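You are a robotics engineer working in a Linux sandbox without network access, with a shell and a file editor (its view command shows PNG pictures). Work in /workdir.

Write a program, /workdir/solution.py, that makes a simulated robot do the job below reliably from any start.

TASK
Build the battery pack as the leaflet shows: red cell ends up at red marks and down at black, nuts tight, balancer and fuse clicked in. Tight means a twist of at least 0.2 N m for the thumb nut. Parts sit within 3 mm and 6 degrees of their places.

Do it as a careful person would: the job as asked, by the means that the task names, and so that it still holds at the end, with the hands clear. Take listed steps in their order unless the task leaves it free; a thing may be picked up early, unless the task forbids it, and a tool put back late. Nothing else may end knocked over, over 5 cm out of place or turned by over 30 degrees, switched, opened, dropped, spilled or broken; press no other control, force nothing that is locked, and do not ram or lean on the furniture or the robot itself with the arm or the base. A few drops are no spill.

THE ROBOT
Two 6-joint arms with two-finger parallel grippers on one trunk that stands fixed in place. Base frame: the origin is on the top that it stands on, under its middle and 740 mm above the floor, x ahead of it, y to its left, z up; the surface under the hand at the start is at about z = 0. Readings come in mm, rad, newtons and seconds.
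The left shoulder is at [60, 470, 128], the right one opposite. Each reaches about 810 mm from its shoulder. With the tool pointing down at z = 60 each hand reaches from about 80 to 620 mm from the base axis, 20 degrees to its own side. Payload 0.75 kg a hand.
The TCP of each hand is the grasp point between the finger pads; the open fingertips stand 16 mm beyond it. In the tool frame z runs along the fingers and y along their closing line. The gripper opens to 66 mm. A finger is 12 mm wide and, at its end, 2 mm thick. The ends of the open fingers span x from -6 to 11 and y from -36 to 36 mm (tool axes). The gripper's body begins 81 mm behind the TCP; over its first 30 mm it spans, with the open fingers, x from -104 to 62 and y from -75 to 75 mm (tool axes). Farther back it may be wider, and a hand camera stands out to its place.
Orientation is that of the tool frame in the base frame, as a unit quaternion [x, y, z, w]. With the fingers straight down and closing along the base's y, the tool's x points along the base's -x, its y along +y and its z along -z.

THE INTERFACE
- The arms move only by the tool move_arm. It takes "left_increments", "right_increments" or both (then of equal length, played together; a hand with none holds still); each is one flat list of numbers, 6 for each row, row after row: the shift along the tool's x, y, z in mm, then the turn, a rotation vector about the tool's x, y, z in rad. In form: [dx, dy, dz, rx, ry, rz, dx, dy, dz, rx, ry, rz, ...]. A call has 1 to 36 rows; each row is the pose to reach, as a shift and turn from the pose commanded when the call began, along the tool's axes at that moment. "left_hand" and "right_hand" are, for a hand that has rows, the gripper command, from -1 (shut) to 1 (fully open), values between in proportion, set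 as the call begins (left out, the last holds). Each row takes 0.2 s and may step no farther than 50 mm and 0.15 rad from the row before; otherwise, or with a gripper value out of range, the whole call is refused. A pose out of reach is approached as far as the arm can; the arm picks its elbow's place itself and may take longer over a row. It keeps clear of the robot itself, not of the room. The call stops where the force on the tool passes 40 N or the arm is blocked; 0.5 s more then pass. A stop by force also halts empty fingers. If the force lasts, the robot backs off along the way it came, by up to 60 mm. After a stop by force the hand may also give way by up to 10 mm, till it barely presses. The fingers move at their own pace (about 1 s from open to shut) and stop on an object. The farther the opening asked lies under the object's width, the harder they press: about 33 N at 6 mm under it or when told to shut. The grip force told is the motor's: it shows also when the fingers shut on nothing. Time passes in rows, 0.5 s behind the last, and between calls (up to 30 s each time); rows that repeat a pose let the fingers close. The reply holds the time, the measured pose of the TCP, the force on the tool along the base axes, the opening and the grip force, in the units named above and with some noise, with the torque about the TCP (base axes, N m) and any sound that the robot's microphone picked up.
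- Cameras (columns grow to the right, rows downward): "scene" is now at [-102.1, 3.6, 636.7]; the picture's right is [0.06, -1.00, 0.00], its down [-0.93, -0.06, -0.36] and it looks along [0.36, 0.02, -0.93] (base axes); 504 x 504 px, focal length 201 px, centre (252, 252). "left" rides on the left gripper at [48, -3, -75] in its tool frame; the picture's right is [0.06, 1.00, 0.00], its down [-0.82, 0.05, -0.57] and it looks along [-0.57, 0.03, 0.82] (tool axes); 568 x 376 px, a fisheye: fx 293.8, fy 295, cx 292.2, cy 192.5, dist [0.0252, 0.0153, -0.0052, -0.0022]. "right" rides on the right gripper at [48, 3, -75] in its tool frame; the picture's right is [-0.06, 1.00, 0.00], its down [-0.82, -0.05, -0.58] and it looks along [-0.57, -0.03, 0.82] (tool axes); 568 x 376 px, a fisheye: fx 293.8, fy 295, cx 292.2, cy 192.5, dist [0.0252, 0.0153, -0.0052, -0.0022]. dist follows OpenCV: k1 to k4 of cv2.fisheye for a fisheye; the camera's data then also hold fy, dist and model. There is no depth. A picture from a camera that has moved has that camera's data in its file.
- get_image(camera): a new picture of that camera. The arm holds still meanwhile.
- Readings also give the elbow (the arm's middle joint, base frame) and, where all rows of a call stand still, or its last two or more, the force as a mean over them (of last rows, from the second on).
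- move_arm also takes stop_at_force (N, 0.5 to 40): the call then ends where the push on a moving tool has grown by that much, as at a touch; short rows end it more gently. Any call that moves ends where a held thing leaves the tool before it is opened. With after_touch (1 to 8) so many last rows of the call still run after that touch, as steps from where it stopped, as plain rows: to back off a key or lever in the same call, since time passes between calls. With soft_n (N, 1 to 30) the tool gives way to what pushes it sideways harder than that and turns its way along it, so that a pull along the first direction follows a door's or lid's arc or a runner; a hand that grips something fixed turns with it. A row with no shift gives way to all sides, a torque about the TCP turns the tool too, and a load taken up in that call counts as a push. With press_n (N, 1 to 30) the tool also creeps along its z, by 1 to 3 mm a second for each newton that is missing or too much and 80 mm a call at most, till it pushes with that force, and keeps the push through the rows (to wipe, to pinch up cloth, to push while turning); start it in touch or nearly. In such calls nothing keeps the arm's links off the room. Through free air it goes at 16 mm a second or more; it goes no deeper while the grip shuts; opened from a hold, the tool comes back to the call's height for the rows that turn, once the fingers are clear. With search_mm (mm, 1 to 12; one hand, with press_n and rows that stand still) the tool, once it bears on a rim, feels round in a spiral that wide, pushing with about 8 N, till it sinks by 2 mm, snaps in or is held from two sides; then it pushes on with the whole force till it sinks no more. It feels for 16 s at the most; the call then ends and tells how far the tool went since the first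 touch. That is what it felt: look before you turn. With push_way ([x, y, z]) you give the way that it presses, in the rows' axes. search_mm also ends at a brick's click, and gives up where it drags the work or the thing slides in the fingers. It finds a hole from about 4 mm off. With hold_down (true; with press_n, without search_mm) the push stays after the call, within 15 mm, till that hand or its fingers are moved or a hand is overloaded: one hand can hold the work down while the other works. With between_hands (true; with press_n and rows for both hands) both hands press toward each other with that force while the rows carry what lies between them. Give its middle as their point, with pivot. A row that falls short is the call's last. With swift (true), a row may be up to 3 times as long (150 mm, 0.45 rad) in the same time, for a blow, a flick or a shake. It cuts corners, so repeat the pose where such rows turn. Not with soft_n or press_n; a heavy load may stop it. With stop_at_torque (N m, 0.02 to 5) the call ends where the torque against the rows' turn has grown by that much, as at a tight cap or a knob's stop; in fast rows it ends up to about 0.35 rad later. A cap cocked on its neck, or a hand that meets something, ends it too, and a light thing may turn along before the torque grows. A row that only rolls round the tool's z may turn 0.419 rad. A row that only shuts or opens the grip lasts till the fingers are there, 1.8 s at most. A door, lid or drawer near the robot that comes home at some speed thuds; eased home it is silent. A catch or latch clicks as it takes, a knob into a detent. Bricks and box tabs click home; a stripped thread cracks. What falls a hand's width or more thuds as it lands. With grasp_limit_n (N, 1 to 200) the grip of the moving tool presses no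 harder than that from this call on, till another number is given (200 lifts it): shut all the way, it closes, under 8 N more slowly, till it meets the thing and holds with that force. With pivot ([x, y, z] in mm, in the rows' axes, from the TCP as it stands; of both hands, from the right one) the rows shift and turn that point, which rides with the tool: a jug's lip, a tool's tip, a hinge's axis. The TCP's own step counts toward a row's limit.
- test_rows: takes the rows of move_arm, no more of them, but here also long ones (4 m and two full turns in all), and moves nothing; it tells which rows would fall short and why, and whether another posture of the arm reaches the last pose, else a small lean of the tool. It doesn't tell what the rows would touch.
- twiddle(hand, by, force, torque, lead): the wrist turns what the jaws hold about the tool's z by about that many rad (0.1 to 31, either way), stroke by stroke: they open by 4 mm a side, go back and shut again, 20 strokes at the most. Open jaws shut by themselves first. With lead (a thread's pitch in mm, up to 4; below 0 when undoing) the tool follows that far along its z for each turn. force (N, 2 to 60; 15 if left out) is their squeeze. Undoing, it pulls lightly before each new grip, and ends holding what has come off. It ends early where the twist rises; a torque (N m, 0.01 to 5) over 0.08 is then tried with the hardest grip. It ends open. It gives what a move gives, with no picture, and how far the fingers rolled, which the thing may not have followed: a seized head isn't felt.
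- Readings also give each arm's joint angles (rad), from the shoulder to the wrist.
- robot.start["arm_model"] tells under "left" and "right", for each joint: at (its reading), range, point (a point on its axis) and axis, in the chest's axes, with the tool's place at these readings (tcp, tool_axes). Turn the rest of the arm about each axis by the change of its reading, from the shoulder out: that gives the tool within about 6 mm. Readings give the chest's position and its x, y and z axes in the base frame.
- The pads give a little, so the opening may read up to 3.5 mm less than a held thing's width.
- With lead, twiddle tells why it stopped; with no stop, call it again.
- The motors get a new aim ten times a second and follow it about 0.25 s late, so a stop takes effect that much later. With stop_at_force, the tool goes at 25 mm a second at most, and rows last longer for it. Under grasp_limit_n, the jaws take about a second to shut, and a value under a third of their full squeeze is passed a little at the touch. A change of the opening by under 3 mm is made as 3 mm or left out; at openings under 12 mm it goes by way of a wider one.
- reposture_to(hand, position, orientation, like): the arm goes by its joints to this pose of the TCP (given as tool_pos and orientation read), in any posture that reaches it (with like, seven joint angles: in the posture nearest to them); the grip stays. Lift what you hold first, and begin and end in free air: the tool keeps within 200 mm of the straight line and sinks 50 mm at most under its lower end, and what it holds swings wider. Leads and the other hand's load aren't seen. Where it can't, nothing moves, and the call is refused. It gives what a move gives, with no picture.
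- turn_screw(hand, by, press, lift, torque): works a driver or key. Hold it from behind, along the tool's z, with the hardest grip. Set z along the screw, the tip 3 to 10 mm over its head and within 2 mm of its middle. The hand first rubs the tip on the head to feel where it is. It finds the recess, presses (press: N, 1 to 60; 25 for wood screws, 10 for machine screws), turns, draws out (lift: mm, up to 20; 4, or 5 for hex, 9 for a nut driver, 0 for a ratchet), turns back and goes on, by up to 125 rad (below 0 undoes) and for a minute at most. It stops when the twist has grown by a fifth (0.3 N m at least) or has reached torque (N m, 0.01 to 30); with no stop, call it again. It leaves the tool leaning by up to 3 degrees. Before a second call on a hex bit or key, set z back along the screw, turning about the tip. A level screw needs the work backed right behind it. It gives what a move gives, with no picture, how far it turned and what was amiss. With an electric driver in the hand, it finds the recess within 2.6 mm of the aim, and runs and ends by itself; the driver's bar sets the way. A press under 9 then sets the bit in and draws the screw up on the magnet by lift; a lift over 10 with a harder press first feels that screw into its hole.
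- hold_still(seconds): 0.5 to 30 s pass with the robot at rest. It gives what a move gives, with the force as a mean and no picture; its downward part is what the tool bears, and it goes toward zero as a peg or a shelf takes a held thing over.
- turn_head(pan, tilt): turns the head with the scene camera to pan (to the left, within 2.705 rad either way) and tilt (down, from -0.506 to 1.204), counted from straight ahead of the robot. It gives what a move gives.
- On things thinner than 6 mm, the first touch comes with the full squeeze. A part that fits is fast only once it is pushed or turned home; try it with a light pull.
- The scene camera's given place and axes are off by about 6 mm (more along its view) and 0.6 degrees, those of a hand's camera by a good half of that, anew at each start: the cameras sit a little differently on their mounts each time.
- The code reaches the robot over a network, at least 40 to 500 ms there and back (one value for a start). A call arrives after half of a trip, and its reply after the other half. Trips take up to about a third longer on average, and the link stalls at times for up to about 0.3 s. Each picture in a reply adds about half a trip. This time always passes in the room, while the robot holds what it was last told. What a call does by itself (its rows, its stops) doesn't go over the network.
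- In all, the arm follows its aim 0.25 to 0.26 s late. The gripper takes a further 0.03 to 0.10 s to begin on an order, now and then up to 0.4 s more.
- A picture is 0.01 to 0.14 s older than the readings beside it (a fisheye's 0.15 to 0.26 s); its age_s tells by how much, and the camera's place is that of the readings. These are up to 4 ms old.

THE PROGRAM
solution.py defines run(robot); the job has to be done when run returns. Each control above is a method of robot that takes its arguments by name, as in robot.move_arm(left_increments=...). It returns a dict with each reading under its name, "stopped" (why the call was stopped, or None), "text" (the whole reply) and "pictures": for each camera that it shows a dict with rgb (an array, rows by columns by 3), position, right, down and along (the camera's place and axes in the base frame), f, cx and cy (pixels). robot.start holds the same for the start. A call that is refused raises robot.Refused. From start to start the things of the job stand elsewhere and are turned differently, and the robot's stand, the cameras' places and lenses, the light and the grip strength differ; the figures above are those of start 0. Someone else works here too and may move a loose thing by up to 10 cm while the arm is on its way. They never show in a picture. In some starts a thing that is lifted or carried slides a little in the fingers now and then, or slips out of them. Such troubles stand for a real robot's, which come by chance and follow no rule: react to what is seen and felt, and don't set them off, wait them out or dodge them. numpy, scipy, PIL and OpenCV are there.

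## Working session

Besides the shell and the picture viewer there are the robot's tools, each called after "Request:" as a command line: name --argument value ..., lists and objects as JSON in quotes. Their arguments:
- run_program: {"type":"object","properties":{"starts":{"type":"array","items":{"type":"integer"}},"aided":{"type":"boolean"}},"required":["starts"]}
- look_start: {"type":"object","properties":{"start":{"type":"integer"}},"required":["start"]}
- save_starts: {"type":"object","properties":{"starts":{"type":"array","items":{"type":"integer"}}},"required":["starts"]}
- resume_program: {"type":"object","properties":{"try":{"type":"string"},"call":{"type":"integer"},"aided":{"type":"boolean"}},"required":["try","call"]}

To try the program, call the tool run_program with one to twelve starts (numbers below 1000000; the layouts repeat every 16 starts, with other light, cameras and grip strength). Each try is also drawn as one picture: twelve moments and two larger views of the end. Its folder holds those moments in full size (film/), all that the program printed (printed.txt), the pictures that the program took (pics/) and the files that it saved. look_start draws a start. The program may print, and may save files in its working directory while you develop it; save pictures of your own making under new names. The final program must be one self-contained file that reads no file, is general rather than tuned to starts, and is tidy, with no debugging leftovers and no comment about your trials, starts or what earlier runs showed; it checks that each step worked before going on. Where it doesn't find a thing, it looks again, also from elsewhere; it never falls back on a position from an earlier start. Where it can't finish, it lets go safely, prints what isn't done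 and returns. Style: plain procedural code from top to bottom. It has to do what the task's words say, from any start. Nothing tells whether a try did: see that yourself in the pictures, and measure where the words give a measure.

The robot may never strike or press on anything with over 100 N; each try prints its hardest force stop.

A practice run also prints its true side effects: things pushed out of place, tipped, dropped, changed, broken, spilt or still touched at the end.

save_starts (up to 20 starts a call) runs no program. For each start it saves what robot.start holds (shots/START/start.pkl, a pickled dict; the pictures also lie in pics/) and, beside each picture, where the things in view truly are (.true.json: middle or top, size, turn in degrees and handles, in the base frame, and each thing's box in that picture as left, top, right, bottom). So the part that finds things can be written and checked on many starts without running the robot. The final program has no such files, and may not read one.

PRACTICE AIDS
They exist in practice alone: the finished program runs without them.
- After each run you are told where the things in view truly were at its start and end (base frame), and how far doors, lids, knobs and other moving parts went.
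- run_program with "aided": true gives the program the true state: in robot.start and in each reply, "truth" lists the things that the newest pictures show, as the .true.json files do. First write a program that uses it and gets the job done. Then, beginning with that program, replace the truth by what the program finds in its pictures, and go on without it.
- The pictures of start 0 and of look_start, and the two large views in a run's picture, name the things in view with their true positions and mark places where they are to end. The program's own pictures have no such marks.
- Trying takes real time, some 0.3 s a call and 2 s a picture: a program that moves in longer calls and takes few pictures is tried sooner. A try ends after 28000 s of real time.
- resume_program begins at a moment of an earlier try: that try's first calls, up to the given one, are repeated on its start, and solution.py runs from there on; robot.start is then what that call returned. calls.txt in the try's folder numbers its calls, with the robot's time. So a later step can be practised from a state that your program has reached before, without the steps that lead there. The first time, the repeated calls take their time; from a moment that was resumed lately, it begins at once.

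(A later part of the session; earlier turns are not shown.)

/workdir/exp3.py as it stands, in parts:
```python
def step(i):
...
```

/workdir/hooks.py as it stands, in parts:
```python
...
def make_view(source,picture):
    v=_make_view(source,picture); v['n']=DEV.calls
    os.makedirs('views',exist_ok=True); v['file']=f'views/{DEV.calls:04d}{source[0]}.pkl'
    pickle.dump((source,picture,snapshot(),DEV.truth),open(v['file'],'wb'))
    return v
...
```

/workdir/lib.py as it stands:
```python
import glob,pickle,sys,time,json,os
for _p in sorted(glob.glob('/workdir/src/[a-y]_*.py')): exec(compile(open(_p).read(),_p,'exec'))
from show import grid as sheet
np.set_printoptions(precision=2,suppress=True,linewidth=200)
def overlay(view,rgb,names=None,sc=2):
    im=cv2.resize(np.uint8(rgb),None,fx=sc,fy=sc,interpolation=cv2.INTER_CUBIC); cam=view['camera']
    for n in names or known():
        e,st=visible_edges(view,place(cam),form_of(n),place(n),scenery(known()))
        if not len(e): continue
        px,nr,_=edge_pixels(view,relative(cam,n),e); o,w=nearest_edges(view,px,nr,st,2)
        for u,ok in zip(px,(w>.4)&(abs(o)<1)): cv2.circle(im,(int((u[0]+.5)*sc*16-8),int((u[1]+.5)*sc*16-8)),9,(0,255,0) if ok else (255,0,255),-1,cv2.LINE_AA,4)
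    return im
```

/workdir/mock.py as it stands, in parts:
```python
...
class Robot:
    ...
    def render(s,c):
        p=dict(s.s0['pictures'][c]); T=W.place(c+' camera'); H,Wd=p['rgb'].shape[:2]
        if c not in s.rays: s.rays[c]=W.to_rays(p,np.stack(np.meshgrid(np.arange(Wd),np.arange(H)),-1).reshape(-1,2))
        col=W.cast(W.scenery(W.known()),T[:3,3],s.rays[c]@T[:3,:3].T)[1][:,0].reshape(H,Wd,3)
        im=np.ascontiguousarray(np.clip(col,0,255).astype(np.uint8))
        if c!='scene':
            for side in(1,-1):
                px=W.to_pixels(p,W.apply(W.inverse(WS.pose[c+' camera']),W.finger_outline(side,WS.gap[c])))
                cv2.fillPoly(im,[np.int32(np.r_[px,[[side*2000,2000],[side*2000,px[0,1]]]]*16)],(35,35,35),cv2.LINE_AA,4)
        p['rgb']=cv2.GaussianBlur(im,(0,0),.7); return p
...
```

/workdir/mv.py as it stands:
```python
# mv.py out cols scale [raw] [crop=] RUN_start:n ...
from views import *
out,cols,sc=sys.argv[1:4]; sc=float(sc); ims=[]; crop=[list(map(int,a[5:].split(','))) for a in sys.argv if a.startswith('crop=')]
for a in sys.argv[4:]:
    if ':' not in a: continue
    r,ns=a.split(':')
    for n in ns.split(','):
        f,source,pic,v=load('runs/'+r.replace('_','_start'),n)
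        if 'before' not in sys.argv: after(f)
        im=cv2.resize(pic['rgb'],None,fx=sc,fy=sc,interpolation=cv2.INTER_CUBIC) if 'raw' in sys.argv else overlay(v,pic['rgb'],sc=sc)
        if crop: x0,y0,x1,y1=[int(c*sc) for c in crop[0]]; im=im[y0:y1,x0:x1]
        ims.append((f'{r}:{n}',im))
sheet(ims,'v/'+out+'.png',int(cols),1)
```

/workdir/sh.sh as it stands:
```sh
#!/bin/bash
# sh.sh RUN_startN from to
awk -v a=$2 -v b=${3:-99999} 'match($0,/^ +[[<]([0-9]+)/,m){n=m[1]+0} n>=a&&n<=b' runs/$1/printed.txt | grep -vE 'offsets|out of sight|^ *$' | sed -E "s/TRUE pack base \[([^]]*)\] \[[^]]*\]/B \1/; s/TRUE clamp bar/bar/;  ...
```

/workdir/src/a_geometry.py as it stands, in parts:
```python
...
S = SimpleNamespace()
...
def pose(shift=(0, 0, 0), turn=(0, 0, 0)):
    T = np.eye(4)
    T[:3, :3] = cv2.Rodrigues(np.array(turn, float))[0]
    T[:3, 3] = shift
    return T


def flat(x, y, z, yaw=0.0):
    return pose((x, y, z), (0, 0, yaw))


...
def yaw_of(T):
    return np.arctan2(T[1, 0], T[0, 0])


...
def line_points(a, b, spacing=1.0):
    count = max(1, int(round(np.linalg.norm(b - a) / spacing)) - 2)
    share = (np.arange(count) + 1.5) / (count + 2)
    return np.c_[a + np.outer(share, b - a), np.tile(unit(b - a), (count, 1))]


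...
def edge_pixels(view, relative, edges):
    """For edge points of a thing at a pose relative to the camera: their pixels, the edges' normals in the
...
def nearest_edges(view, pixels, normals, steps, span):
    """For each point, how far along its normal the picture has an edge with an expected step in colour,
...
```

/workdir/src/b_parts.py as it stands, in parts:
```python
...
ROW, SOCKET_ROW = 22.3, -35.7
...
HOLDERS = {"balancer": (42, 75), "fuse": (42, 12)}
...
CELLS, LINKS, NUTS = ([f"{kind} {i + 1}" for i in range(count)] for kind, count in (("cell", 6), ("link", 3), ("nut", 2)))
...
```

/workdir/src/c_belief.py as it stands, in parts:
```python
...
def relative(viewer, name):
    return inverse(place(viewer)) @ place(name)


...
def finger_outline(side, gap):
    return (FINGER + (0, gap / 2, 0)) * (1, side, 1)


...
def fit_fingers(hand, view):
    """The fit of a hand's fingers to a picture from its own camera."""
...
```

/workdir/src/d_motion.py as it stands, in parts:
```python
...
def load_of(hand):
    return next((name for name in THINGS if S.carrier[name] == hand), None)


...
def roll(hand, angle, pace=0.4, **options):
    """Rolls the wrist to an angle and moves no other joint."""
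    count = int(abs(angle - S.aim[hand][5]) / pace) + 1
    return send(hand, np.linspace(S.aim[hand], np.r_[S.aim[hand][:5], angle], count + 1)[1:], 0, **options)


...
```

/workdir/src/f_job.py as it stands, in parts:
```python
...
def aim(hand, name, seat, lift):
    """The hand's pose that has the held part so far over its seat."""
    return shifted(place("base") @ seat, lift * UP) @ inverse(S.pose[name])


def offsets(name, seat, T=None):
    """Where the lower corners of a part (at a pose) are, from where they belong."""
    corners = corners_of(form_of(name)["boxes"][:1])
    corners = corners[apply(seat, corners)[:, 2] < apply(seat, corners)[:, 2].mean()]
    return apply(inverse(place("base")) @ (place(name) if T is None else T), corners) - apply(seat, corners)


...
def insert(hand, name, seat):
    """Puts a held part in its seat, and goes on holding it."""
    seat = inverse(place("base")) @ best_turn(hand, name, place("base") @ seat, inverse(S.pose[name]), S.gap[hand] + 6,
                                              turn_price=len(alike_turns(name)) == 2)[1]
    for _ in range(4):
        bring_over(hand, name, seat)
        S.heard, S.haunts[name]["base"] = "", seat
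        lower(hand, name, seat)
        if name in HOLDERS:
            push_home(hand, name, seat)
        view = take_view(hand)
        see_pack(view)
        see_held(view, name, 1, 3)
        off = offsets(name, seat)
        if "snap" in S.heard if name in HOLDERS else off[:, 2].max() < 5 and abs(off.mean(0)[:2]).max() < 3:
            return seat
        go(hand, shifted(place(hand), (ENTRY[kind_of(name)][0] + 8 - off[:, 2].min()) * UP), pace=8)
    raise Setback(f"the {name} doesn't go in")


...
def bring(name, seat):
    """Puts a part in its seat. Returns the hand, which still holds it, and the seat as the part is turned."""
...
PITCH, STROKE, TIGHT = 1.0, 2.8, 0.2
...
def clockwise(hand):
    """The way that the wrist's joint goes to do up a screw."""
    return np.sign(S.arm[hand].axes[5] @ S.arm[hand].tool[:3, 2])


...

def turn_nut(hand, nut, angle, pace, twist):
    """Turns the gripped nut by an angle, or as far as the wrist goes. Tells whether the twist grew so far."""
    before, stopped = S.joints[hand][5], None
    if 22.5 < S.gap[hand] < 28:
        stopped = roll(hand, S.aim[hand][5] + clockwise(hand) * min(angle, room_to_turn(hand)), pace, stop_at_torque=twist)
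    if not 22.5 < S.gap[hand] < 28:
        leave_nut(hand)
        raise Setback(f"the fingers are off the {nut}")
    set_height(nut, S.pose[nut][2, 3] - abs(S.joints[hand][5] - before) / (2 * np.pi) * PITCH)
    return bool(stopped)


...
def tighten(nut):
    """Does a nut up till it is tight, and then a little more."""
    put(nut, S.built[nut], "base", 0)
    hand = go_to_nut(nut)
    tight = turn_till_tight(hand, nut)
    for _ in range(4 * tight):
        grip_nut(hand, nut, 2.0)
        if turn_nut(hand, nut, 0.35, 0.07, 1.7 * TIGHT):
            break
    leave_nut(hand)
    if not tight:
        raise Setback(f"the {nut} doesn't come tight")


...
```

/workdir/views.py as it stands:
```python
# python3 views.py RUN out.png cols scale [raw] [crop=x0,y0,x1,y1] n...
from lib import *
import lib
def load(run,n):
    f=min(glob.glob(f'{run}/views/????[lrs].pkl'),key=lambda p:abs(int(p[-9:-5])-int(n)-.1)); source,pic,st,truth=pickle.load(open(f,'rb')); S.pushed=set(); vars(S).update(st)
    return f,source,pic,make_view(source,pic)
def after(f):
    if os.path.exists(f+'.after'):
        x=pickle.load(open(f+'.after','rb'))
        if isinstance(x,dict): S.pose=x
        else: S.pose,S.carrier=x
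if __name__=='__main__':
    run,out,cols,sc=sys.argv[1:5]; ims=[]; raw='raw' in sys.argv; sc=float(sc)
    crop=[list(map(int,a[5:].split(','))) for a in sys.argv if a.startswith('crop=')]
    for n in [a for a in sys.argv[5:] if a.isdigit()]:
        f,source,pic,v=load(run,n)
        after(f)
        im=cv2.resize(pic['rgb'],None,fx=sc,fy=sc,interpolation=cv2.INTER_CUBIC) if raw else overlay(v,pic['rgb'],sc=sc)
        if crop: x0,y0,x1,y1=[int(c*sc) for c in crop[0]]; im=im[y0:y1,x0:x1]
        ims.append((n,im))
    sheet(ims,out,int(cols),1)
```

```bash
cd /workdir; grep -n "bring(nut" -A3 src_old[5-8]/f_job.py | cut -c1-150; cat > t41.py <<'EOF'
# nut starts: true offset to the stud before/after the push, wrist roll in the push
import pickle,sys,glob,numpy as np
np.set_printoptions(precision=1,suppress=True)
for d in sorted(sum([glob.glob(f'runs/{r}_*') for r in sys.argv[1:]],[])):
    log=pickle.load(open(d+'/calls.pkl','rb'))
    for i,(n,f,k,o) in enumerate(log):
        if k.get('stop_at_torque')==0.45:
            h='left' if 'left_increments' in k else 'right'; row=[]
            for j in (i-2,i-1,i,i+1,i+7):
                o=log[j][3]; p=np.array(o[h+'_tool_pos']); tr=o.get('truth') or []
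                nuts=sorted([t for t in tr if t['name']=='thumb nut'],key=lambda t:np.linalg.norm(np.array(t['centre'])[:2]-p[:2]))
                row.append((np.array(nuts[0]['centre']) if nuts else np.zeros(3),o[h+'_joint angles'][6],o[h+'_contact_force'][2]))
            print(d[5:].replace('start',''),n,h[0],'off',*[r[0][:2]-row[-1][0][:2] for r in row[:4]],'z',[int(r[0][2]) for r in row],'j6',[round(r[1],1) for r in row[:3]],'Fz',[round(r[2]) for r in row[:3]])
EOF
python3 t41.py 028 030
```

```text
src_old5/f_job.py:503:        hand, _ = bring(nut, seat)
src_old5/f_job.py-504-        put(nut, seat, "base", 0)
src_old5/f_job.py-505-        turn_nut(hand, nut, 2 * np.pi, 0.3, 0.45)
src_old5/f_job.py-506-        set_grip(hand, 42)
--
src_old6/f_job.py:522:        hand, _ = bring(nut, seat)
src_old6/f_job.py-523-        go(hand, aim(hand, nut, seat, -6), pace=4, touching=True)
src_old6/f_job.py-524-        put(nut, seat, "base", 0)
src_old6/f_job.py-525-        turn_nut(hand, nut, 2 * np.pi, 0.3, 0.45)
--
src_old7/f_job.py:522:        hand, _ = bring(nut, seat)
src_old7/f_job.py-523-        go(hand, aim(hand, nut, seat, -6), pace=4, touching=True)
src_old7/f_job.py-524-        put(nut, seat, "base", 0)
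src_old7/f_job.py-525-        turn_nut(hand, nut, 2 * np.pi, 0.3, 0.45)
--
src_old8/f_job.py:527:        hand, _ = bring(nut, seat)
src_old8/f_job.py-528-        go(hand, aim(hand, nut, seat, -6), pace=4, touching=True)
src_old8/f_job.py-529-        put(nut, seat, "base", 0)
src_old8/f_job.py-530-        turn_nut(hand, nut, 2 * np.pi, 0.3, 0.45)
028_29 345 l off [0. 0.] [0. 0.] [0. 0.] [0. 0.] z [122, 122, 121, 122, 121] j6 [-0.0, -1.1, -2.8] Fz [3, 10, 10]
028_29 411 r off [0. 0.] [0. 0.] [0. 0.] [0. 0.] z [123, 121, 121, 121, 120] j6 [-0.1, 0.7, 2.8] Fz [3, 1, 3]
028_31 364 l off [0. 0.] [0. 0.] [0. 0.] [0. 0.] z [122, 122, 122, 122, 121] j6 [0.0, -1.0, -2.8] Fz [6, 4, 1]
028_31 419 r off [0. 0.] [0. 0.] [0. 0.] [0. 0.] z [122, 121, 121, 121, 120] j6 [-0.1, 1.0, 2.8] Fz [6, 3, 4]
028_32 336 l off [0. 0.] [0. 0.] [0. 0.] [0. 0.] z [122, 122, 121, 121, 121] j6 [0.1, 0.4, -2.8] Fz [1, 4, 2]
028_32 395 r off [0. 0.] [0. 0.] [0. 0.] [1. 0.] z [122, 122, 121, 121, 120] j6 [0.1, 0.3, 2.8] Fz [7, 12, 7]
028_33 323 l off [0. 0.] [0. 0.] [0. 0.] [0. 0.] z [122, 122, 121, 122, 121] j6 [0.0, -1.3, -2.8] Fz [7, 14, 9]
028_33 380 r off [0. 0.] [0. 0.] [0. 0.] [0. 0.] z [122, 121, 121, 121, 120] j6 [0.1, 1.9, 2.8] Fz [5, 0, -1]
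028_34 346 l off [0. 0.] [0. 0.] [0. 0.] [0. 0.] z [122, 122, 122, 122, 121] j6 [0.0, 0.0, -2.8] Fz [9, 5, 4]
028_34 403 r off [1. 0.] [-1.  0.] [0. 0.] [-1.  0.] z [124, 122, 121, 121, 120] j6 [0.1, -0.5, 2.8] Fz [4, 4, 10]
028_35 315 l off [0. 0.] [0. 0.] [0. 0.] [0. 0.] z [122, 122, 121, 122, 121] j6 [0.0, -1.0, -2.8] Fz [3, 8, 5]
028_35 369 r off [0. 0.] [0. 0.] [0. 0.] [0. 0.] z [122, 121, 121, 121, 120] j6 [0.1, 0.9, 2.8] Fz [-2, 12, 7]
028_36 328 l off [0. 0.] [0. 0.] [0. 0.] [0. 0.] z [122, 122, 122, 122, 121] j6 [-0.1, -0.9, -2.8] Fz [8, 13, 8]
028_36 386 r off [0. 1.] [0. 1.] [0. 1.] [0. 1.] z [122, 121, 121, 121, 120] j6 [0.0, 1.9, 2.8] Fz [7, 3, 5]
028_37 326 l off [0. 0.] [0. 0.] [0. 0.] [0. 0.] z [122, 122, 122, 122, 121] j6 [-0.1, -1.1, -2.8] Fz [9, 12, 10]
028_37 381 r off [1. 0.] [0. 0.] [0. 0.] [0. 0.] z [122, 121, 121, 121, 120] j6 [-0.1, 1.0, 2.8] Fz [0, 4, 7]
028_38 316 l off [0. 0.] [0. 0.] [0. 0.] [0. 0.] z [122, 122, 122, 122, 121] j6 [-0.1, -1.2, -2.8] Fz [9, 4, 0]
028_38 371 r off [0. 0.] [0. 0.] [0. 0.] [0. 0.] z [123, 122, 121, 121, 120] j6 [0.0, 0.5, 2.8] Fz [-2, 10, 6]
028_39 342 l off [0. 0.] [0. 0.] [0. 0.] [0. 0.] z [122, 122, 121, 121, 121] j6 [0.1, -0.7, -2.8] Fz [9, 7, 4]
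030_41 313 l off [0. 0.] [0. 0.] [0. 0.] [0. 0.] z [122, 122, 121, 121, 121] j6 [0.1, -1.0, -2.8] Fz [7, 13, 11]
030_41 370 r off [0. 0.] [0. 0.] [0. 0.] [0. 0.] z [123, 121, 121, 121, 120] j6 [0.2, 1.5, 2.8] Fz [3, 2, 3]
030_43 351 l off [0. 0.] [0. 0.] [0. 0.] [0. 0.] z [122, 122, 121, 121, 121] j6 [0.1, -0.9, -2.8] Fz [7, 4, 3]
030_43 405 r off [0. 0.] [0. 0.] [0. 0.] [0. 0.] z [122, 121, 121, 121, 120] j6 [-0.0, 0.8, 2.8] Fz [-2, 6, -1]
030_44 314 l off [0. 0.] [0. 0.] [0. 0.] [0. 0.] z [122, 122, 122, 122, 121] j6 [-0.1, -0.8, -2.8] Fz [3, 6, 1]
030_44 372 r off [0. 1.] [0. 0.] [0. 0.] [0. 0.] z [123, 121, 121, 121, 120] j6 [-0.0, 0.8, 2.8] Fz [3, 8, 7]
030_45 320 l off [0. 0.] [0. 0.] [0. 0.] [0. 0.] z [122, 122, 122, 122, 121] j6 [-0.0, -0.3, -2.8] Fz [7, 6, 0]
030_45 375 r off [0. 0.] [0. 0.] [0. 0.] [0. 0.] z [122, 121, 121, 121, 120] j6 [-0.1, 0.7, 2.8] Fz [6, 3, 3]
030_46 319 l off [0. 0.] [0. 0.] [0. 0.] [0. 0.] z [122, 122, 121, 121, 121] j6 [0.1, -0.7, -2.8] Fz [6, 12, 7]
030_46 372 r off [0. 0.] [0. 0.] [0. 0.] [0. 0.] z [122, 121, 121, 121, 120] j6 [-0.1, 0.7, 2.8] Fz [6, 12, 8]
030_47 328 l off [0. 0.] [0. 0.] [0. 0.] [0. 0.] z [122, 122, 122, 122, 121] j6 [0.0, -0.5, -2.8] Fz [2, 5, 5]
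030_47 384 r off [0. 0.] [0. 0.] [0. 0.] [0. 0.] z [122, 121, 121, 121, 120] j6 [-0.1, 1.0, 2.8] Fz [1, 4, 0]
030_48 310 l off [0. 0.] [0. 0.] [0. 0.] [0. 0.] z [122, 122, 121, 121, 121] j6 [0.1, -0.4, -2.8] Fz [6, 5, 2]
030_48 365 r off [0. 0.] [0. 0.] [0. 0.] [0. 0.] z [122, 121, 121, 121, 120] j6 [0.0, 0.8, 2.8] Fz [-1, 8, 6]
030_49 340 l off [0. 0.] [0. 0.] [0. 0.] [0. 0.] z [122, 122, 122, 122, 121] j6 [0.0, -0.8, -2.8] Fz [5, 1, -3]
030_49 401 r off [0. 0.] [0. 0.] [0. 0.] [0. 0.] z [122, 121, 121, 121, 120] j6 [0.1, 0.9, 2.8] Fz [10, 6, 2]
030_50 348 l off [0. 0.] [0. 0.] [0. 0.] [0. 0.] z [122, 122, 121, 121, 121] j6 [0.0, -0.2, -2.8] Fz [7, 4, 1]
030_50 404 r off [-1.  0.] [-1.  0.] [-1.  0.] [-1.  0.] z [122, 122, 121, 121, 120] j6 [0.1, 0.6, 2.8] Fz [-1, 5, 2]
030_51 340 l off [-68. -29.] [-68. -32.] [-68. -33.] [-64. -33.] z [124, 123, 123, 119, 7] j6 [0.0, -1.3, -2.8] Fz [11, 17, 14]
030_51 375 l off [0. 0.] [0. 0.] [0. 0.] [0. 0.] z [122, 122, 121, 121, 121] j6 [0.0, 0.8, -2.8] Fz [7, 13, 8]
030_51 430 r off [0. 0.] [0. 0.] [0. 0.] [0. 0.] z [123, 122, 121, 121, 120] j6 [0.1, 0.6, 2.8] Fz [2, 4, -7]
```

```bash
cd /workdir; export OMP_NUM_THREADS=1; cat > t42.py <<'EOF'
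from views import *
for d in sorted(sum([glob.glob(f'runs/{r}_*') for r in sys.argv[1:]],[])):
    log=pickle.load(open(d+'/calls.pkl','rb')); out=[]
    for i,(n,f,k,o) in enumerate(log):
        if k.get('stop_at_torque')==0.45:
            f,src,pic,v=load(d,n-2); after(f); name=load_of(src); T=relative('base',name); seat=flat(ROW,108*np.sign(T[1,3]),115,yaw_of(T))
            out.append(f"{n} {offsets(name,seat).mean(0).round(1)} tilt {np.degrees(np.arccos(T[2,2])):.1f}")
    print(d[5:].replace('start',''),' | '.join(out))
EOF
python3 t42.py 028 030;  W=150 ./sh.sh 030_start51 322 338; python3 mv.py out 2 2 crop=130,40,450,330 030_51:327,338
```

```text
028_28 
028_29 345 [-0.3  0.4 -2.2] tilt 1.0 | 411 [ 0.2 -0.3 -0.8] tilt 0.6
028_30 
028_31 364 [-0.2 -0.2 -1.6] tilt 1.1 | 419 [-0.3 -0.3 -2.1] tilt 2.5
028_32 336 [-0.2 -0.1 -1.2] tilt 1.4 | 395 [-0.1 -0.2 -2.5] tilt 0.3
028_33 323 [-0.3 -0.1 -1.4] tilt 1.2 | 380 [ 0.1 -1.  -2.4] tilt 0.8
028_34 346 [-0.2  0.5 -1.9] tilt 0.9 | 403 [ 1.4 -0.1 -0.4] tilt 0.1
028_35 315 [-0.5 -0.4 -1.2] tilt 1.1 | 369 [-0.8 -0.9 -1.8] tilt 0.8
028_36 328 [-0.5 -0.2 -1.2] tilt 1.2 | 386 [-0.5 -0.4 -1.9] tilt 0.7
028_37 326 [-0.4  0.7 -0.5] tilt 1.6 | 381 [ 0.2 -0.3 -1.5] tilt 0.3
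028_38 316 [-0.  -0.8 -2.4] tilt 1.4 | 371 [-0.3 -1.  -0.5] tilt 0.2
028_39 342 [-0.1 -0.3 -0.9] tilt 1.2
030_40 
030_41 313 [-0.2  0.2 -1.2] tilt 1.2 | 370 [-0.  -0.1 -0.2] tilt 0.8
030_42 
030_43 351 [-0.1  0.3 -1.6] tilt 1.1 | 405 [-0.  -0.3 -1.9] tilt 1.2
030_44 314 [-0.2  0.4 -0.8] tilt 1.3 | 372 [ 0.9 -0.4 -0.8] tilt 0.1
030_45 320 [-0.2  0.4 -1.5] tilt 1.3 | 375 [ 0.2 -0.3 -2.2] tilt 0.8
030_46 319 [-0.4  0.3 -1.8] tilt 0.8 | 372 [-0.3 -0.1 -2. ] tilt 0.7
030_47 328 [-0.4  0.3 -1.3] tilt 1.1 | 384 [-0.3  0.1 -2.2] tilt 1.4
030_48 310 [-0.1 -0.  -1.3] tilt 1.6 | 365 [-0.6 -0.8 -1.4] tilt 1.2
030_49 340 [ 0.6 -0.3 -1.4] tilt 1.7 | 401 [ 0.7 -0.1 -1.5] tilt 1.3
030_50 348 [-0.   0.1 -2. ] tilt 0.9 | 404 [-0.5 -0.3 -2.2] tilt 0.9
030_51 340 [ 1.4 -1.6  0.4] tilt 0.3 | 375 [-0.5  0.2 -1.2] tilt 0.8 | 430 [-0.8  0.1 -1.4] tilt 1.6
 <322> base: 0.94 step [ 0.3 -0.1 -0.1 -0. -0.1 -0. ] 
 <322> bar: 0.97 step [ 0.1 -0.1 -0.4 0.1 -0.1 -0.1] 
 <322> nut 2: 0.41 step [-0. 0.1 0.1 0.3 0.5 0.1] 
 [323] l r2 t=700.6 p=[185.6, 39.1, 143.1] F=[1.5, -7.2, -1.9] gap=42.2 
 [324] l r4 t=702.4 p=[187.2, 38.5, 127.6] F=[-0.4, -0.9, 3.2] gap=42.2 
 [325] l r2 {h: -1.0} t=704 p=[187.1, 38.8, 126.6] F=[0.1, 2.5, 3.1] gap=24.3 
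 [326] l r5 t=706 p=[187.3, 38.4, 151.4] F=[0.6, -0.2, -6.1] gap=24.3 
 [327] l r12 t=709.5 p=[197.5, 208.7, 167] F=[2.2, -7.6, 1.8] gap=24.3 
 <328> base: 0.97 step [ 0.8 -0.1 1. 0.1 -0.2 0. ] 
 <328> frame: 0.79 step [-0. -0.1 -0.1 0.1 -0. -0. ] 
 <328> bar: 0.90 step [ 0.2 -0.1 0.1 0.1 0. -0. ] 
 <328> nut 2: 0.89 step [-0.2 -0.1 0.3 -0.2 0.5 -0. ] 
 [329] l r4 t=713.7 p=[204.4, 209.6, 142.4] F=[-1.7, -0.8, 3.7] gap=24.3 
 <330> base: 0.99 step [ 0.4 -0.5 0. -0.1 -0. 0.1] 
 <330> frame: 0.71 step [ 0. -0. -0. 0. 0. -0.] 
 <330> bar: 0.85 step [0.1 0. 0.1 0. 0. 0. ] 
 <330> nut 2: 0.79 step [ 0. 0. 0.1 0. -0. 0. ] 
 [331] l r2 t=716 p=[203.9, 210, 143.5] F=[4.3, -6.7, 0.7] gap=24.3 
 [332] l r2 t=717.3 p=[203.2, 210.9, 142.2] F=[1.9, 0.2, 4.1] gap=24.3 
 [333] l r2 t=718.6 p=[203.3, 210.1, 141.8] F=[-2.3, 7, -3.3] gap=24.3 
 [334] l r2 t=719.8 p=[202.3, 208.7, 141.7] F=[-3.1, 4.2, -1.3] gap=24.3 
 [335] l r2 t=721.1 p=[203.3, 208.8, 143.9] F=[-0.5, -0.2, -5.7] gap=24.3 
 [336] l r4 t=723.1 p=[204.3, 207.8, 137.4] F=[-2.5, 4.3, -1.4] gap=24.3 
 [337] l r2 t=724.4 p=[204.6, 207.7, 135.9] F=[1.4, -2.5, 10.8] gap=24.3 
 <338> base: 1.00 step [ 0. 0.3 -0.3 0.1 0. 0. ] 
 <338> frame: 0.71 step [ 0. -0. -0. 0. 0. -0.] 
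 <338> bar: 0.90 step [ 0.1 0.1 0.1 -0. -0. 0. ] 
 <338> nut 2: 0.81 step [ 0.1 0.1 0.2 -0.1 -0.1 -0. ] 
```

View /workdir/v/out.png

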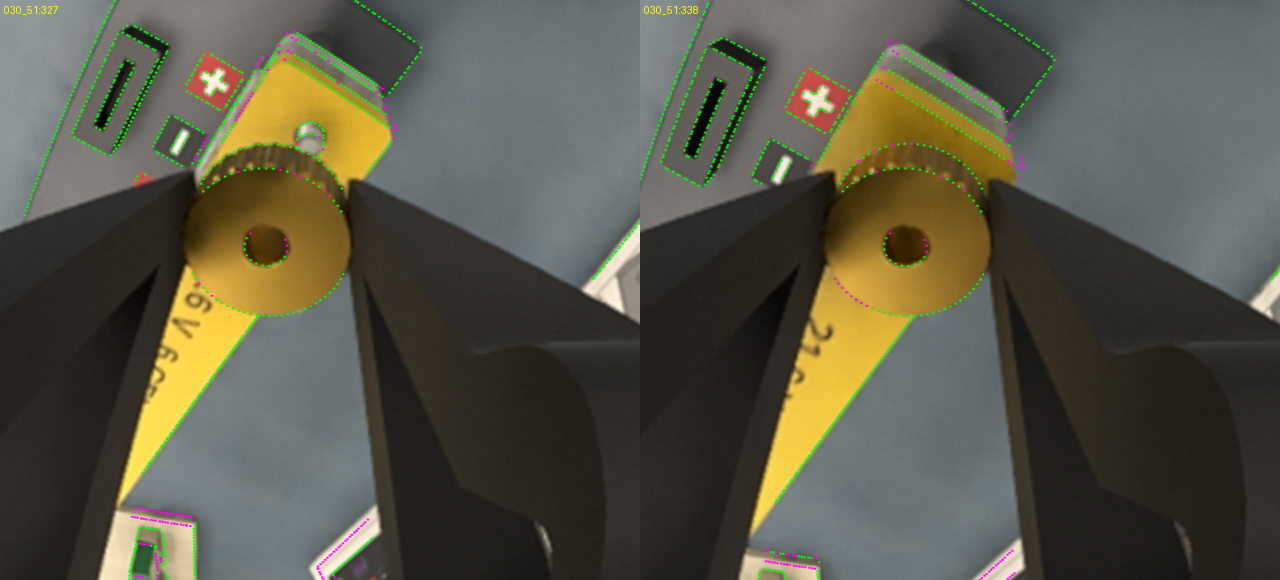

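```bash
cd /workdir; export OMP_NUM_THREADS=1; python3 - <<'EOF'
p='src/f_job.py'; s=open(p).read()
s=s.replace('''        if "snap" in S.heard if name in HOLDERS else off[:, 2].max() < 5 and abs(off.mean(0)[:2]).max() < 3:
            return seat
''','''        sits = off[:, 2].max() < 5 and np.linalg.norm(off.mean(0)[:2]) < (1.6 if name in NUTS else 3.3)
        if "snap" in S.heard if name in HOLDERS else sits:
            return seat
''')
s=s.replace("hand, _ = bring(nut, seat)","hand, seat = bring(nut, seat)")
s=s.replace('''def turn_nut(hand, nut, angle, pace, twist):''','''def holds_nut(hand):
    return 22.5 < S.gap[hand] < 28


def turn_nut(hand, nut, angle, pace, twist):''')
s=s.replace("    if 22.5 < S.gap[hand] < 28:\n","    if holds_nut(hand):\n").replace("    if not 22.5 < S.gap[hand] < 28:\n","    if not holds_nut(hand):\n")
s=s.replace('''        if turn_nut(hand, nut, 0.35, 0.07, 1.7 * TIGHT):
''','''        if not holds_nut(hand) or roll(hand, S.aim[hand][5] + 0.35 * clockwise(hand), 0.07, stop_at_torque=1.7 * TIGHT):
''')
open(p,'w').write(s)
EOF
( LAST=1 python3 -u mock.py 3 0 shift:cell:15:60:100 > /tmp/q1.txt 2>&1;  LAST=7 python3 -u mock.py 1 5 shift:frame:0:-29:100 > /tmp/q2.txt 2>&1 ) & (LAST=7 python3 -u mock.py 12 6 shift:frame:0:29:100 > /tmp/q3.txt 2>&1; LAST=14 python3 -u mock.py 7 10 shift:bar:0:29:100 shift:nut:3:25:100 > /tmp/q4.txt 2>&1); wait; for i in 1 2 3 4; do echo "#$i"; grep -aE '^(---|Setback|Stopped|Traceback|EVENT|SET|The|Not|[A-Za-z]*Error|real)|IN FINGERS' /tmp/q$i.txt | cut -c1-200; done
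```

```text
#1
Setback: the left fingers can't be made out
Setback: the left fingers can't be made out
Setback: the left fingers can't be made out
Setback: the left fingers can't be made out
Setback: the left fingers can't be made out
Setback: the left fingers can't be made out
Setback: the left fingers can't be made out
Setback: the left fingers can't be made out
Stopped: the left fingers can't be made out. Not done: cell
real 20 calls 25
#2
Setback: the left fingers can't be made out
Setback: the left fingers can't be made out
Setback: the left fingers can't be made out
Setback: the left fingers can't be made out
Setback: the left fingers can't be made out
Setback: the left fingers can't be made out
Setback: the left fingers can't be made out
Setback: the left fingers can't be made out
Stopped: the left fingers can't be made out. Not done: cell, frame
real 23 calls 25
#3
Setback: the left fingers can't be made out
Setback: the left fingers can't be made out
Setback: the left fingers can't be made out
Setback: the left fingers can't be made out
Setback: the left fingers can't be made out
Setback: the left fingers can't be made out
Setback: the left fingers can't be made out
Setback: the left fingers can't be made out
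Stopped: the left fingers can't be made out. Not done: frame
real 19 calls 25
#4
Setback: the left fingers can't be made out
Setback: the left fingers can't be made out
Setback: the left fingers can't be made out
Setback: the left fingers can't be made out
Setback: the left fingers can't be made out
Setback: the left fingers can't be made out
Setback: the left fingers can't be made out
Setback: the left fingers can't be made out
Stopped: the left fingers can't be made out. Not done: bar, nut, nut, tight nuts
real 22 calls 25
```

```bash
cd /workdir; export OMP_NUM_THREADS=1; cat t34.py; d=$(ls -dt /tmp/mock* | head -1); cat > t43.py <<'EOF'
from views import *
ims=[]
for f in sys.argv[1:]:
    source,pic,st,truth=pickle.load(open(f,'rb')); vars(S).update(st); v=make_view(source,pic); ms=[fit_fingers(source,v) for _ in range(3)]
    print(f,S.gap,[round(m.share,2) for m in ms]); m=max(ms,key=lambda m:m.share)
    edges=np.vstack([line_points(*finger_outline(side,S.gap[source])[[i,i+1]])*(1,1,1,side,side,side) for side in(1,-1) for i in(0,2,3)])
    px,nr,_=edge_pixels(v,relative(source+' camera',source)@pose(m.step[:3],m.step[3:]),edges); o,w=nearest_edges(v,px,nr,np.full((len(edges),1,3),120.),2)
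    im=pic['rgb'].copy()
    for u,ok in zip(px,(w>.4)&(abs(o)<1)): cv2.circle(im,(int(u[0]+.5),int(u[1]+.5)),1,(0,255,0) if ok else (255,0,255),-1)
    ims.append((f[-9:],im))
sheet(ims,'v/out.png',2,1)
EOF
python3 t43.py $(ls $d/views/*.pkl | head -2)
```

```text
from views import *
def cal(f,h,mount):
    src,pic,st,_=pickle.load(open(f,'rb')); vars(S).update(st); S.pushed=set()
    put(h+' camera',mount,h,doubt(4.5,4.5,.35,.35)); v=make_view(h,pic); out=[]
    for _ in range(3):
        m=fit_fingers(h,v); out.append((m.step[:3],m.share))
    return out
for run in sorted(sum([glob.glob(f'runs/{r}_*') for r in sys.argv[1:]],[])):
    first=pickle.load(open(run+'/views/0000l.pkl','rb'))[2]
    for h in HANDS:
        fs_=[]
        for f in sorted(glob.glob(run+f'/views/????{h[0]}.pkl'))[:4]:
            st=pickle.load(open(f,'rb'))[2]
            if st['gap'][h]>60: fs_.append(f)
        mount=first['pose'][h+' camera']; rs=sum([cal(f,h,mount) for f in fs_],[]); best=max(rs,key=lambda r:r[1])[0]
        print(run[5:].replace('start',''),h[0],'%.0f'%np.linalg.norm(best),' '.join(f'{100*s:.0f}'+('' if np.linalg.norm(d-best)<.7 else f'!{np.linalg.norm(d-best):.0f}') for d,s in rs))
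/tmp/mock11268/views/0001l.pkl {'left': 66.1, 'right': 66.1} [np.float64(0.7), np.float64(0.7), np.float64(0.69)]
/tmp/mock11268/views/0003l.pkl {'left': 66.1, 'right': 66.1} [np.float64(0.69), np.float64(0.69), np.float64(0.69)]
```

View /workdir/v/out.png

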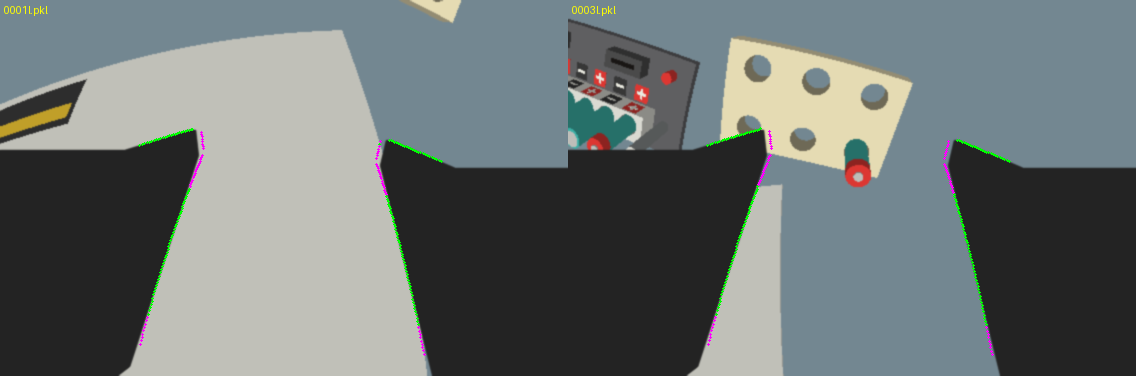

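```bash
cd /workdir; export OMP_NUM_THREADS=1; python3 - <<'EOF'
p='mock.py'; s=open(p).read()
s=s.replace("W.finger_outline(side,WS.gap[c])))","(lambda o:np.vstack([np.linspace(a,b,12) for a,b in zip(o,o[1:])]))(W.finger_outline(side,WS.gap[c]))))")
open(p,'w').write(s)
EOF
cat > mq.sh <<'EOF'
export OMP_NUM_THREADS=1
( LAST=1 python3 -u mock.py 3 0 shift:cell:15:60:100 > /tmp/q1.txt 2>&1;  LAST=7 python3 -u mock.py 1 5 shift:frame:0:-29:100 > /tmp/q2.txt 2>&1 ) & (LAST=7 python3 -u mock.py 12 6 shift:frame:0:29:100 > /tmp/q3.txt 2>&1; LAST=14 python3 -u mock.py 7 10 shift:bar:0:29:100 shift:nut:3:25:100 > /tmp/q4.txt 2>&1); wait
EOF
cat > mr.sh <<'EOF'
for i in "$@"; do echo "#$i"; grep -aE '^(---|Setback|Stopped|Traceback|EVENT|SET|The|Not|[A-Za-z]*Error|real)|IN FINGERS' /tmp/q$i.txt | cut -c1-200; done
EOF
bash mq.sh; bash mr.sh 1 2 3 4
```

```text
#1
--- 0 cell
EVENT shift:cell:15:60:100
   <23> IN FINGERS cell 1 True [13.6  0.1  4.3  1.  48.9 -0.2] (13.1s)
Setback: the cell 1 has shifted in the fingers
Traceback (most recent call last):
KeyError: 'bar'
real 89 calls 67
#2
--- 0 cell
--- 1 frame
EVENT shift:frame:0:-29:100
   <59> IN FINGERS frame True [ -0.5  -0.   -0.3  -0.  -29.    0. ] (20.8s)
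Setback: the frame has shifted in the fingers
Traceback (most recent call last):
KeyError: 'bar'
real 100 calls 78
#3
--- 0 frame
EVENT shift:frame:0:29:100
   <18> IN FINGERS frame True [ 0.8  0.  -0.1 -0.  28.9 -0. ] (18.6s)
Setback: the frame has shifted in the fingers
Traceback (most recent call last):
KeyError: 'balancer'
real 45 calls 38
#4
--- 0 bar
EVENT shift:bar:0:29:100
Setback: the bar has shifted in the fingers
--- 1 nut
EVENT shift:nut:3:25:100
Setback: the nut 1 has shifted in the fingers
Setback: the fingers are off the nut 1
--- 2 nut
--- 3 tight nuts
Traceback (most recent call last):
KeyError: 'balancer'
real 73 calls 241
```

```bash
cd /workdir; grep -av offsets /tmp/q1.txt | sed -n '/EVENT/,$p' | cut -c1-170 | head -70; grep -av offsets /tmp/q4.txt | sed -n '/EVENT shift:nut/,$p' | cut -c1-150 | grep -avE '(base|frame|bar):' | head -60
```

```text
EVENT shift:cell:15:60:100
   [22] move l r4  t=45.6 p=[194.0, 320.7, 188.2] F=[0, 0, 0] gap=19.9  
   <23> cell 1: 0.08 NOT SEEN step [ 0.  0.  0. -0.  0. -0.] (0.3s)
   <23> IN FINGERS cell 1 True [13.6  0.1  4.3  1.  48.9 -0.2] (13.1s)
   <23> cell 1: 0.99  step [-5.1  5.8 -1.1  8.3  7.2  0.1] (0.1s)
Setback: the cell 1 has shifted in the fingers
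   [24] move l r36  t=54.6 p=[208.8, 35.0, 223.6] F=[0, 0, 0] gap=19.9  
   [25] move l r4  t=56.2 p=[209.3, 26.6, 224.6] F=[0, 0, 0] gap=19.9  
   <26> cell 1: 0.99  step [-0.2  0.2 -0.  -0.  -0.  -0. ] (0.3s)
   [27] move r r31 {'right_hand': 0.8181818181818181} t=64.2 p=[211.5, -91.2, 277.5] F=[0, 0, 0] gap=60.0  
   <28> cell 1: 1.00  step [ 2.   1.4 -2.9  0.8 -0.  -0.2] (0.3s)
   [29] move r r5  t=67.0 p=[207.9, -58.5, 260.4] F=[0, 0, 0] gap=60.0  
   <30> cell 1: 1.00  step [ 0.3  0.1 -0.2  0.   0.1  0.3] (0.3s)
   [31] move r r4  t=69.6 p=[207.0, -32.6, 245.7] F=[0, 0, 0] gap=60.0  
   <32> cell 1: 1.00  step [ 0.2 -0.1 -0.1  0.   0.   0.3] (0.1s)
   [33] move r r2  t=71.8 p=[207.0, -32.6, 245.7] F=[0, 0, 0] gap=60.0  
   [34] move r r2 {'right_hand': -1.0} t=73.0 p=[207.0, -32.6, 245.7] F=[0, 0, 0] gap=19.9  
   [35] move l r2 {'left_hand': 0.5151515151515151} t=74.2 p=[209.3, 26.6, 224.6] F=[0, 0, 0] gap=50.0  
   [36] move l r6  t=76.2 p=[209.5, 87.2, 259.8] F=[0, 0, 0] gap=50.0  
   [37] move l r36  t=84.2 p=[228.2, 380.9, 197.3] F=[0, 0, 0] gap=50.0  
   [38] move l r1  t=85.2 p=[228.2, 380.9, 197.3] F=[0, 0, 0] gap=50.0  
   [39] move r r24  t=90.8 p=[193.9, -24.5, 228.8] F=[0, 0, 0] gap=19.9  
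   <40> cell 1: 1.00  step [ 0.  0. -0.  0.  0.  0.] (0.3s)
   [41] move l r35 {'left_hand': 0.8181818181818181} t=99.6 p=[214.0, 95.2, 238.0] F=[0, 0, 0] gap=60.0  
   <42> cell 1: 1.00  step [0.3 1.8 0.7 0.1 0.1 0. ] (0.3s)
   [43] move l r5  t=102.4 p=[215.8, 55.6, 238.5] F=[0, 0, 0] gap=60.0  
   <44> cell 1: 0.98  step [-0.2 -0.2  0.1  0.   0.1  0.2] (0.3s)
   [45] move l r4  t=105.0 p=[215.7, 25.7, 237.8] F=[0, 0, 0] gap=60.0  
   <46> cell 1: 1.00  step [-0.  -0.1 -0.   0.  -0.   0.1] (0.3s)
   [47] move l r2  t=107.2 p=[215.7, 25.7, 237.8] F=[0, 0, 0] gap=60.0  
   [48] move l r2 {'left_hand': -1.0} t=108.4 p=[215.7, 25.7, 237.8] F=[0, 0, 0] gap=19.9  
   [49] move r r2 {'right_hand': 0.5151515151515151} t=109.6 p=[193.9, -24.5, 228.8] F=[0, 0, 0] gap=50.0  
   [50] move r r6  t=111.6 p=[193.9, -94.4, 227.2] F=[0, 0, 0] gap=50.0  
   [51] move r r35  t=119.4 p=[235.9, -395.2, 197.6] F=[0, 0, 0] gap=50.0  
   [52] move l r34  t=127.0 p=[197.9, 179.9, 164.1] F=[0, 0, 0] gap=19.9  
   <53> base: 0.98  step [ 2.2 -0.6  1.5  0.1 -0.3 -0.3] (0.7s)
   <53> cell 1: 0.97  step [-0.1  0.1  0.   0.1  0.  -0. ] (0.4s)
   [54] move l r5  t=129.8 p=[199.3, 179.5, 113.6] F=[0, 0, 0] gap=19.9  
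   <55> base: 0.98  step [-0.2  0.2 -0.1  0.   0.   0. ] (0.3s)
   <55> cell 1: 1.00  step [ 0. -0. -0. -0. -0.  0.] (0.5s)
   [56] move l r3  t=132.2 p=[199.2, 179.8, 94.6] F=[0, 0, 0] gap=19.9  
   <57> base: 0.98  step [-0.1  0.   0.  -0.   0.  -0. ] (0.1s)
   <57> cell 1: 0.97  step [-0.1 -0.   0.  -0.   0.  -0. ] (0.1s)
   [58] move l r2  t=134.4 p=[199.5, 179.3, 93.6] F=[0, 0, 0] gap=19.9  
   [59] move l r4  t=136.0 p=[199.2, 179.9, 87.6] F=[0, 0, 0] gap=19.9  
   [60] move l r4  t=137.6 p=[199.2, 180.0, 77.6] F=[0, 0, 0] gap=19.9  
   [61] move l r4  t=139.2 p=[199.2, 180.1, 68.5] F=[0, 0, 0] gap=19.9  
   <62> base: 0.98  step [ 0.   0.1 -0.1  0.  -0.   0. ] (0.3s)
   <62> cell 1: 0.88  step [ 0.2  0.1 -0.   0.1 -0.1 -0. ] (0.4s)
   [63] move l r2 {'left_hand': np.float64(-0.09393939393939399)} t=141.4 p=[199.2, 180.1, 68.5] F=[0, 0, 0] gap=29.9  
   [64] move l r5  t=143.2 p=[199.3, 179.6, 113.5] F=[0, 0, 0] gap=29.9  
   <65> base: 0.99  step [ 0.1 -0.1  0.  -0.  -0.  -0. ] (0.3s)
   <65> cell 1: 1.00  step [-0.   0.  -0.   0.  -0.1  0. ] (0.4s)
== mark 0 call 65 t=143.2 real=87
   [66] move l r23 {'left_hand': 1.0} t=149.6 p=[194.1, 108.0, 230.0] F=[0, 0, 0] gap=66.0  
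   <67> base: 0.98  step [ 0.5 -0.3 -0.2 -0.  -0.   0. ] (0.7s)
   <67> bar: 1.00  step [-0.9  0.  -1.1  0.1 -0.  -0.1] (0.0s)
Traceback (most recent call last):
  File "mocksol", line 1931, in run
  File "mocksol", line 1959, in body
  File "mocksol", line 1863, in run
  File "mocksol", line 1824, in persist
  File "mocksol", line 1850, in inspect
KeyError: 'bar'
                                                                                                                                                                          
real 89 calls 67
{'frame': [-130.0, 108.0, 0.0], 'bar': [-117.0, -316.0, 0.0], 'balancer': [105.0, -258.0, 10.0], 'fuse': [131.0, -316.0, 10.0], 'cell 1': [61.0, 268.0, 5.0], 'cell 2': [6
EVENT shift:nut:3:25:100
   [41] move r r4  t=73.6 p=[236.1, -296.4, 151.9] F=[0, 0, 0] gap=24.3  
   <42> nut 1: 0.25 NOT SEEN step [ 0.  0.  0.  0. -0. -0.] (0.3s)
   <42> nut 1: 1.00  step [ -3.9  -3.9  -2.9 -17.4  17.4   0. ] (0.3s)
Setback: the nut 1 has shifted in the fingers
   [43] move r r22  t=79.8 p=[200.5, 154.0, 177.1] F=[0, 0, 0] gap=24.3  
   <44> nut 1: 1.00  step [-0.1 -0.   0.  -0.1  0.1 -0. ] (0.3s)
   [45] move r r4  t=82.4 p=[200.5, 154.4, 151.7] F=[0, 0, 0] gap=24.3  
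   <46> nut 1: 0.99  step [ 0.  0. -0.  0. -0. -0.] (0.1s)
   [47] move r r2  t=84.6 p=[200.7, 154.1, 150.7] F=[0, 0, 0] gap=24.3  
   [48] move r r4  t=86.2 p=[200.7, 154.3, 144.6] F=[0, 0, 0] gap=24.3  
   [49] move r r2  t=87.4 p=[200.7, 154.3, 141.3] F=[0, 0, 0] gap=24.3  
   <50> nut 1: 1.00  step [-0. -0.  0. -0. -0.  0.] (0.4s)
   [51] move r r2  t=89.6 p=[200.7, 154.3, 138.2] F=[0, 0, 0] gap=24.3  
   [52] move r r10 {'stop_at_torque': 0.45} t=92.4 p=[200.8, 154.1, 138.1] F=[0, 0, 0] gap=24.3  
TURN nut 1 lim 0.45 stop False twist 0.12 count 114.56
   [53] move r r2 {'right_hand': 0.2727272727272727} t=93.6 p=[200.8, 154.1, 138.1] F=[0, 0, 0] gap=42.0  
   [54] move r r14  t=97.2 p=[200.7, 154.1, 138.1] F=[0, 0, 0] gap=42.0  
   [55] move r r6  t=99.2 p=[186.2, 91.5, 117.1] F=[0, 0, 0] gap=42.0  
   [56] move r r14  t=102.8 p=[186.2, 91.5, 117.1] F=[0, 0, 0] gap=42.0  
   [57] move r r14  t=106.4 p=[186.3, 91.6, 117.2] F=[0, 0, 0] gap=42.0  
   [58] move r r1  t=107.4 p=[186.3, 91.6, 117.2] F=[0, 0, 0] gap=42.0  
   [59] move r r2 {'right_hand': -1.0} t=108.6 p=[186.3, 91.6, 117.2] F=[0, 0, 0] gap=0.0  
   [60] move r r2 {'right_hand': 0.2727272727272727} t=109.8 p=[186.3, 91.6, 117.2] F=[0, 0, 0] gap=42.0  
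   [61] move r r5  t=111.6 p=[184.0, 81.4, 161.5] F=[0, 0, 0] gap=42.0  
Setback: the fingers are off the nut 1
   [62] move r r36  t=119.6 p=[227.1, -343.2, 198.5] F=[0, 0, 0] gap=42.0  
   [63] move r r6  t=121.6 p=[230.5, -380.9, 200.0] F=[0, 0, 0] gap=42.0  
   [64] move l r16 {'left_hand': 0.2727272727272727} t=125.6 p=[204.4, 156.5, 179.1] F=[0, 0, 0] gap=42.0  
   [66] move l r4  t=128.2 p=[199.1, 158.2, 150.9] F=[0, 0, 0] gap=42.0  
HEIGHT 116.25 114.6
   [68] move l r4  t=130.8 p=[199.1, 158.3, 135.8] F=[0, 0, 0] gap=42.0  
   [69] move l r2 {'left_hand': 0.2727272727272727} t=132.0 p=[199.1, 158.3, 135.8] F=[0, 0, 0] gap=42.0  
   [70] move l r7  t=134.2 p=[199.0, 158.4, 135.8] F=[0, 0, 0] gap=42.0  
   [71] move l r1  t=135.2 p=[199.0, 158.4, 135.8] F=[0, 0, 0] gap=42.0  
   [72] move l r2 {'left_hand': -1.0} t=136.4 p=[199.0, 158.4, 135.8] F=[0, 0, 0] gap=24.3  
   [73] move l r14 {'stop_at_torque': 0.15} t=140.0 p=[199.0, 158.3, 135.8] F=[0, 0, 0] gap=24.3  
TURN nut 1 lim 0.15 stop False twist 0.00 count 113.68
   [74] move l r2 {'left_hand': 0.2727272727272727} t=141.2 p=[199.0, 158.3, 135.8] F=[0, 0, 0] gap=42.0  
   [75] move l r14  t=144.8 p=[199.0, 158.4, 135.8] F=[0, 0, 0] gap=42.0  
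   [76] move l r1  t=145.8 p=[199.0, 158.4, 135.8] F=[0, 0, 0] gap=42.0  
   [77] move l r2 {'left_hand': -1.0} t=147.0 p=[199.0, 158.4, 135.8] F=[0, 0, 0] gap=24.3  
   [78] move l r14 {'stop_at_torque': 0.15} t=150.6 p=[199.0, 158.3, 135.8] F=[0, 0, 0] gap=24.3  
TURN nut 1 lim 0.15 stop False twist 0.00 count 112.79
   [79] move l r2 {'left_hand': 0.2727272727272727} t=151.8 p=[199.0, 158.3, 135.8] F=[0, 0, 0] gap=42.0  
   [80] move l r14  t=155.4 p=[199.0, 158.4, 135.8] F=[0, 0, 0] gap=42.0  
   [81] move l r1  t=156.4 p=[199.0, 158.4, 135.8] F=[0, 0, 0] gap=42.0  
   [82] move l r2 {'left_hand': -1.0} t=157.6 p=[199.0, 158.4, 135.8] F=[0, 0, 0] gap=24.3  
   [83] move l r14 {'stop_at_torque': 0.15} t=161.2 p=[199.0, 158.3, 135.8] F=[0, 0, 0] gap=24.3  
TURN nut 1 lim 0.15 stop False twist 0.00 count 111.91
   [84] move l r2 {'left_hand': 0.2727272727272727} t=162.4 p=[199.0, 158.3, 135.8] F=[0, 0, 0] gap=42.0  
   [85] move l r14  t=166.0 p=[199.0, 158.4, 135.8] F=[0, 0, 0] gap=42.0  
   [86] move l r2  t=167.2 p=[199.0, 158.3, 133.1] F=[0, 0, 0] gap=42.0  
   [87] move l r1  t=168.2 p=[199.0, 158.3, 133.1] F=[0, 0, 0] gap=42.0  
   [88] move l r2 {'left_hand': -1.0} t=169.4 p=[199.0, 158.3, 133.1] F=[0, 0, 0] gap=24.3  
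   [89] move l r14 {'stop_at_torque': 0.15} t=173.0 p=[199.0, 158.2, 133.1] F=[0, 0, 0] gap=24.3  
TURN nut 1 lim 0.15 stop False twist 0.00 count 111.02
   [90] move l r2 {'left_hand': 0.2727272727272727} t=174.2 p=[199.0, 158.2, 133.1] F=[0, 0, 0] gap=42.0  
   [91] move l r14  t=177.8 p=[199.0, 158.3, 133.1] F=[0, 0, 0] gap=42.0  
   [92] move l r1  t=178.8 p=[199.0, 158.3, 133.1] F=[0, 0, 0] gap=42.0  
```

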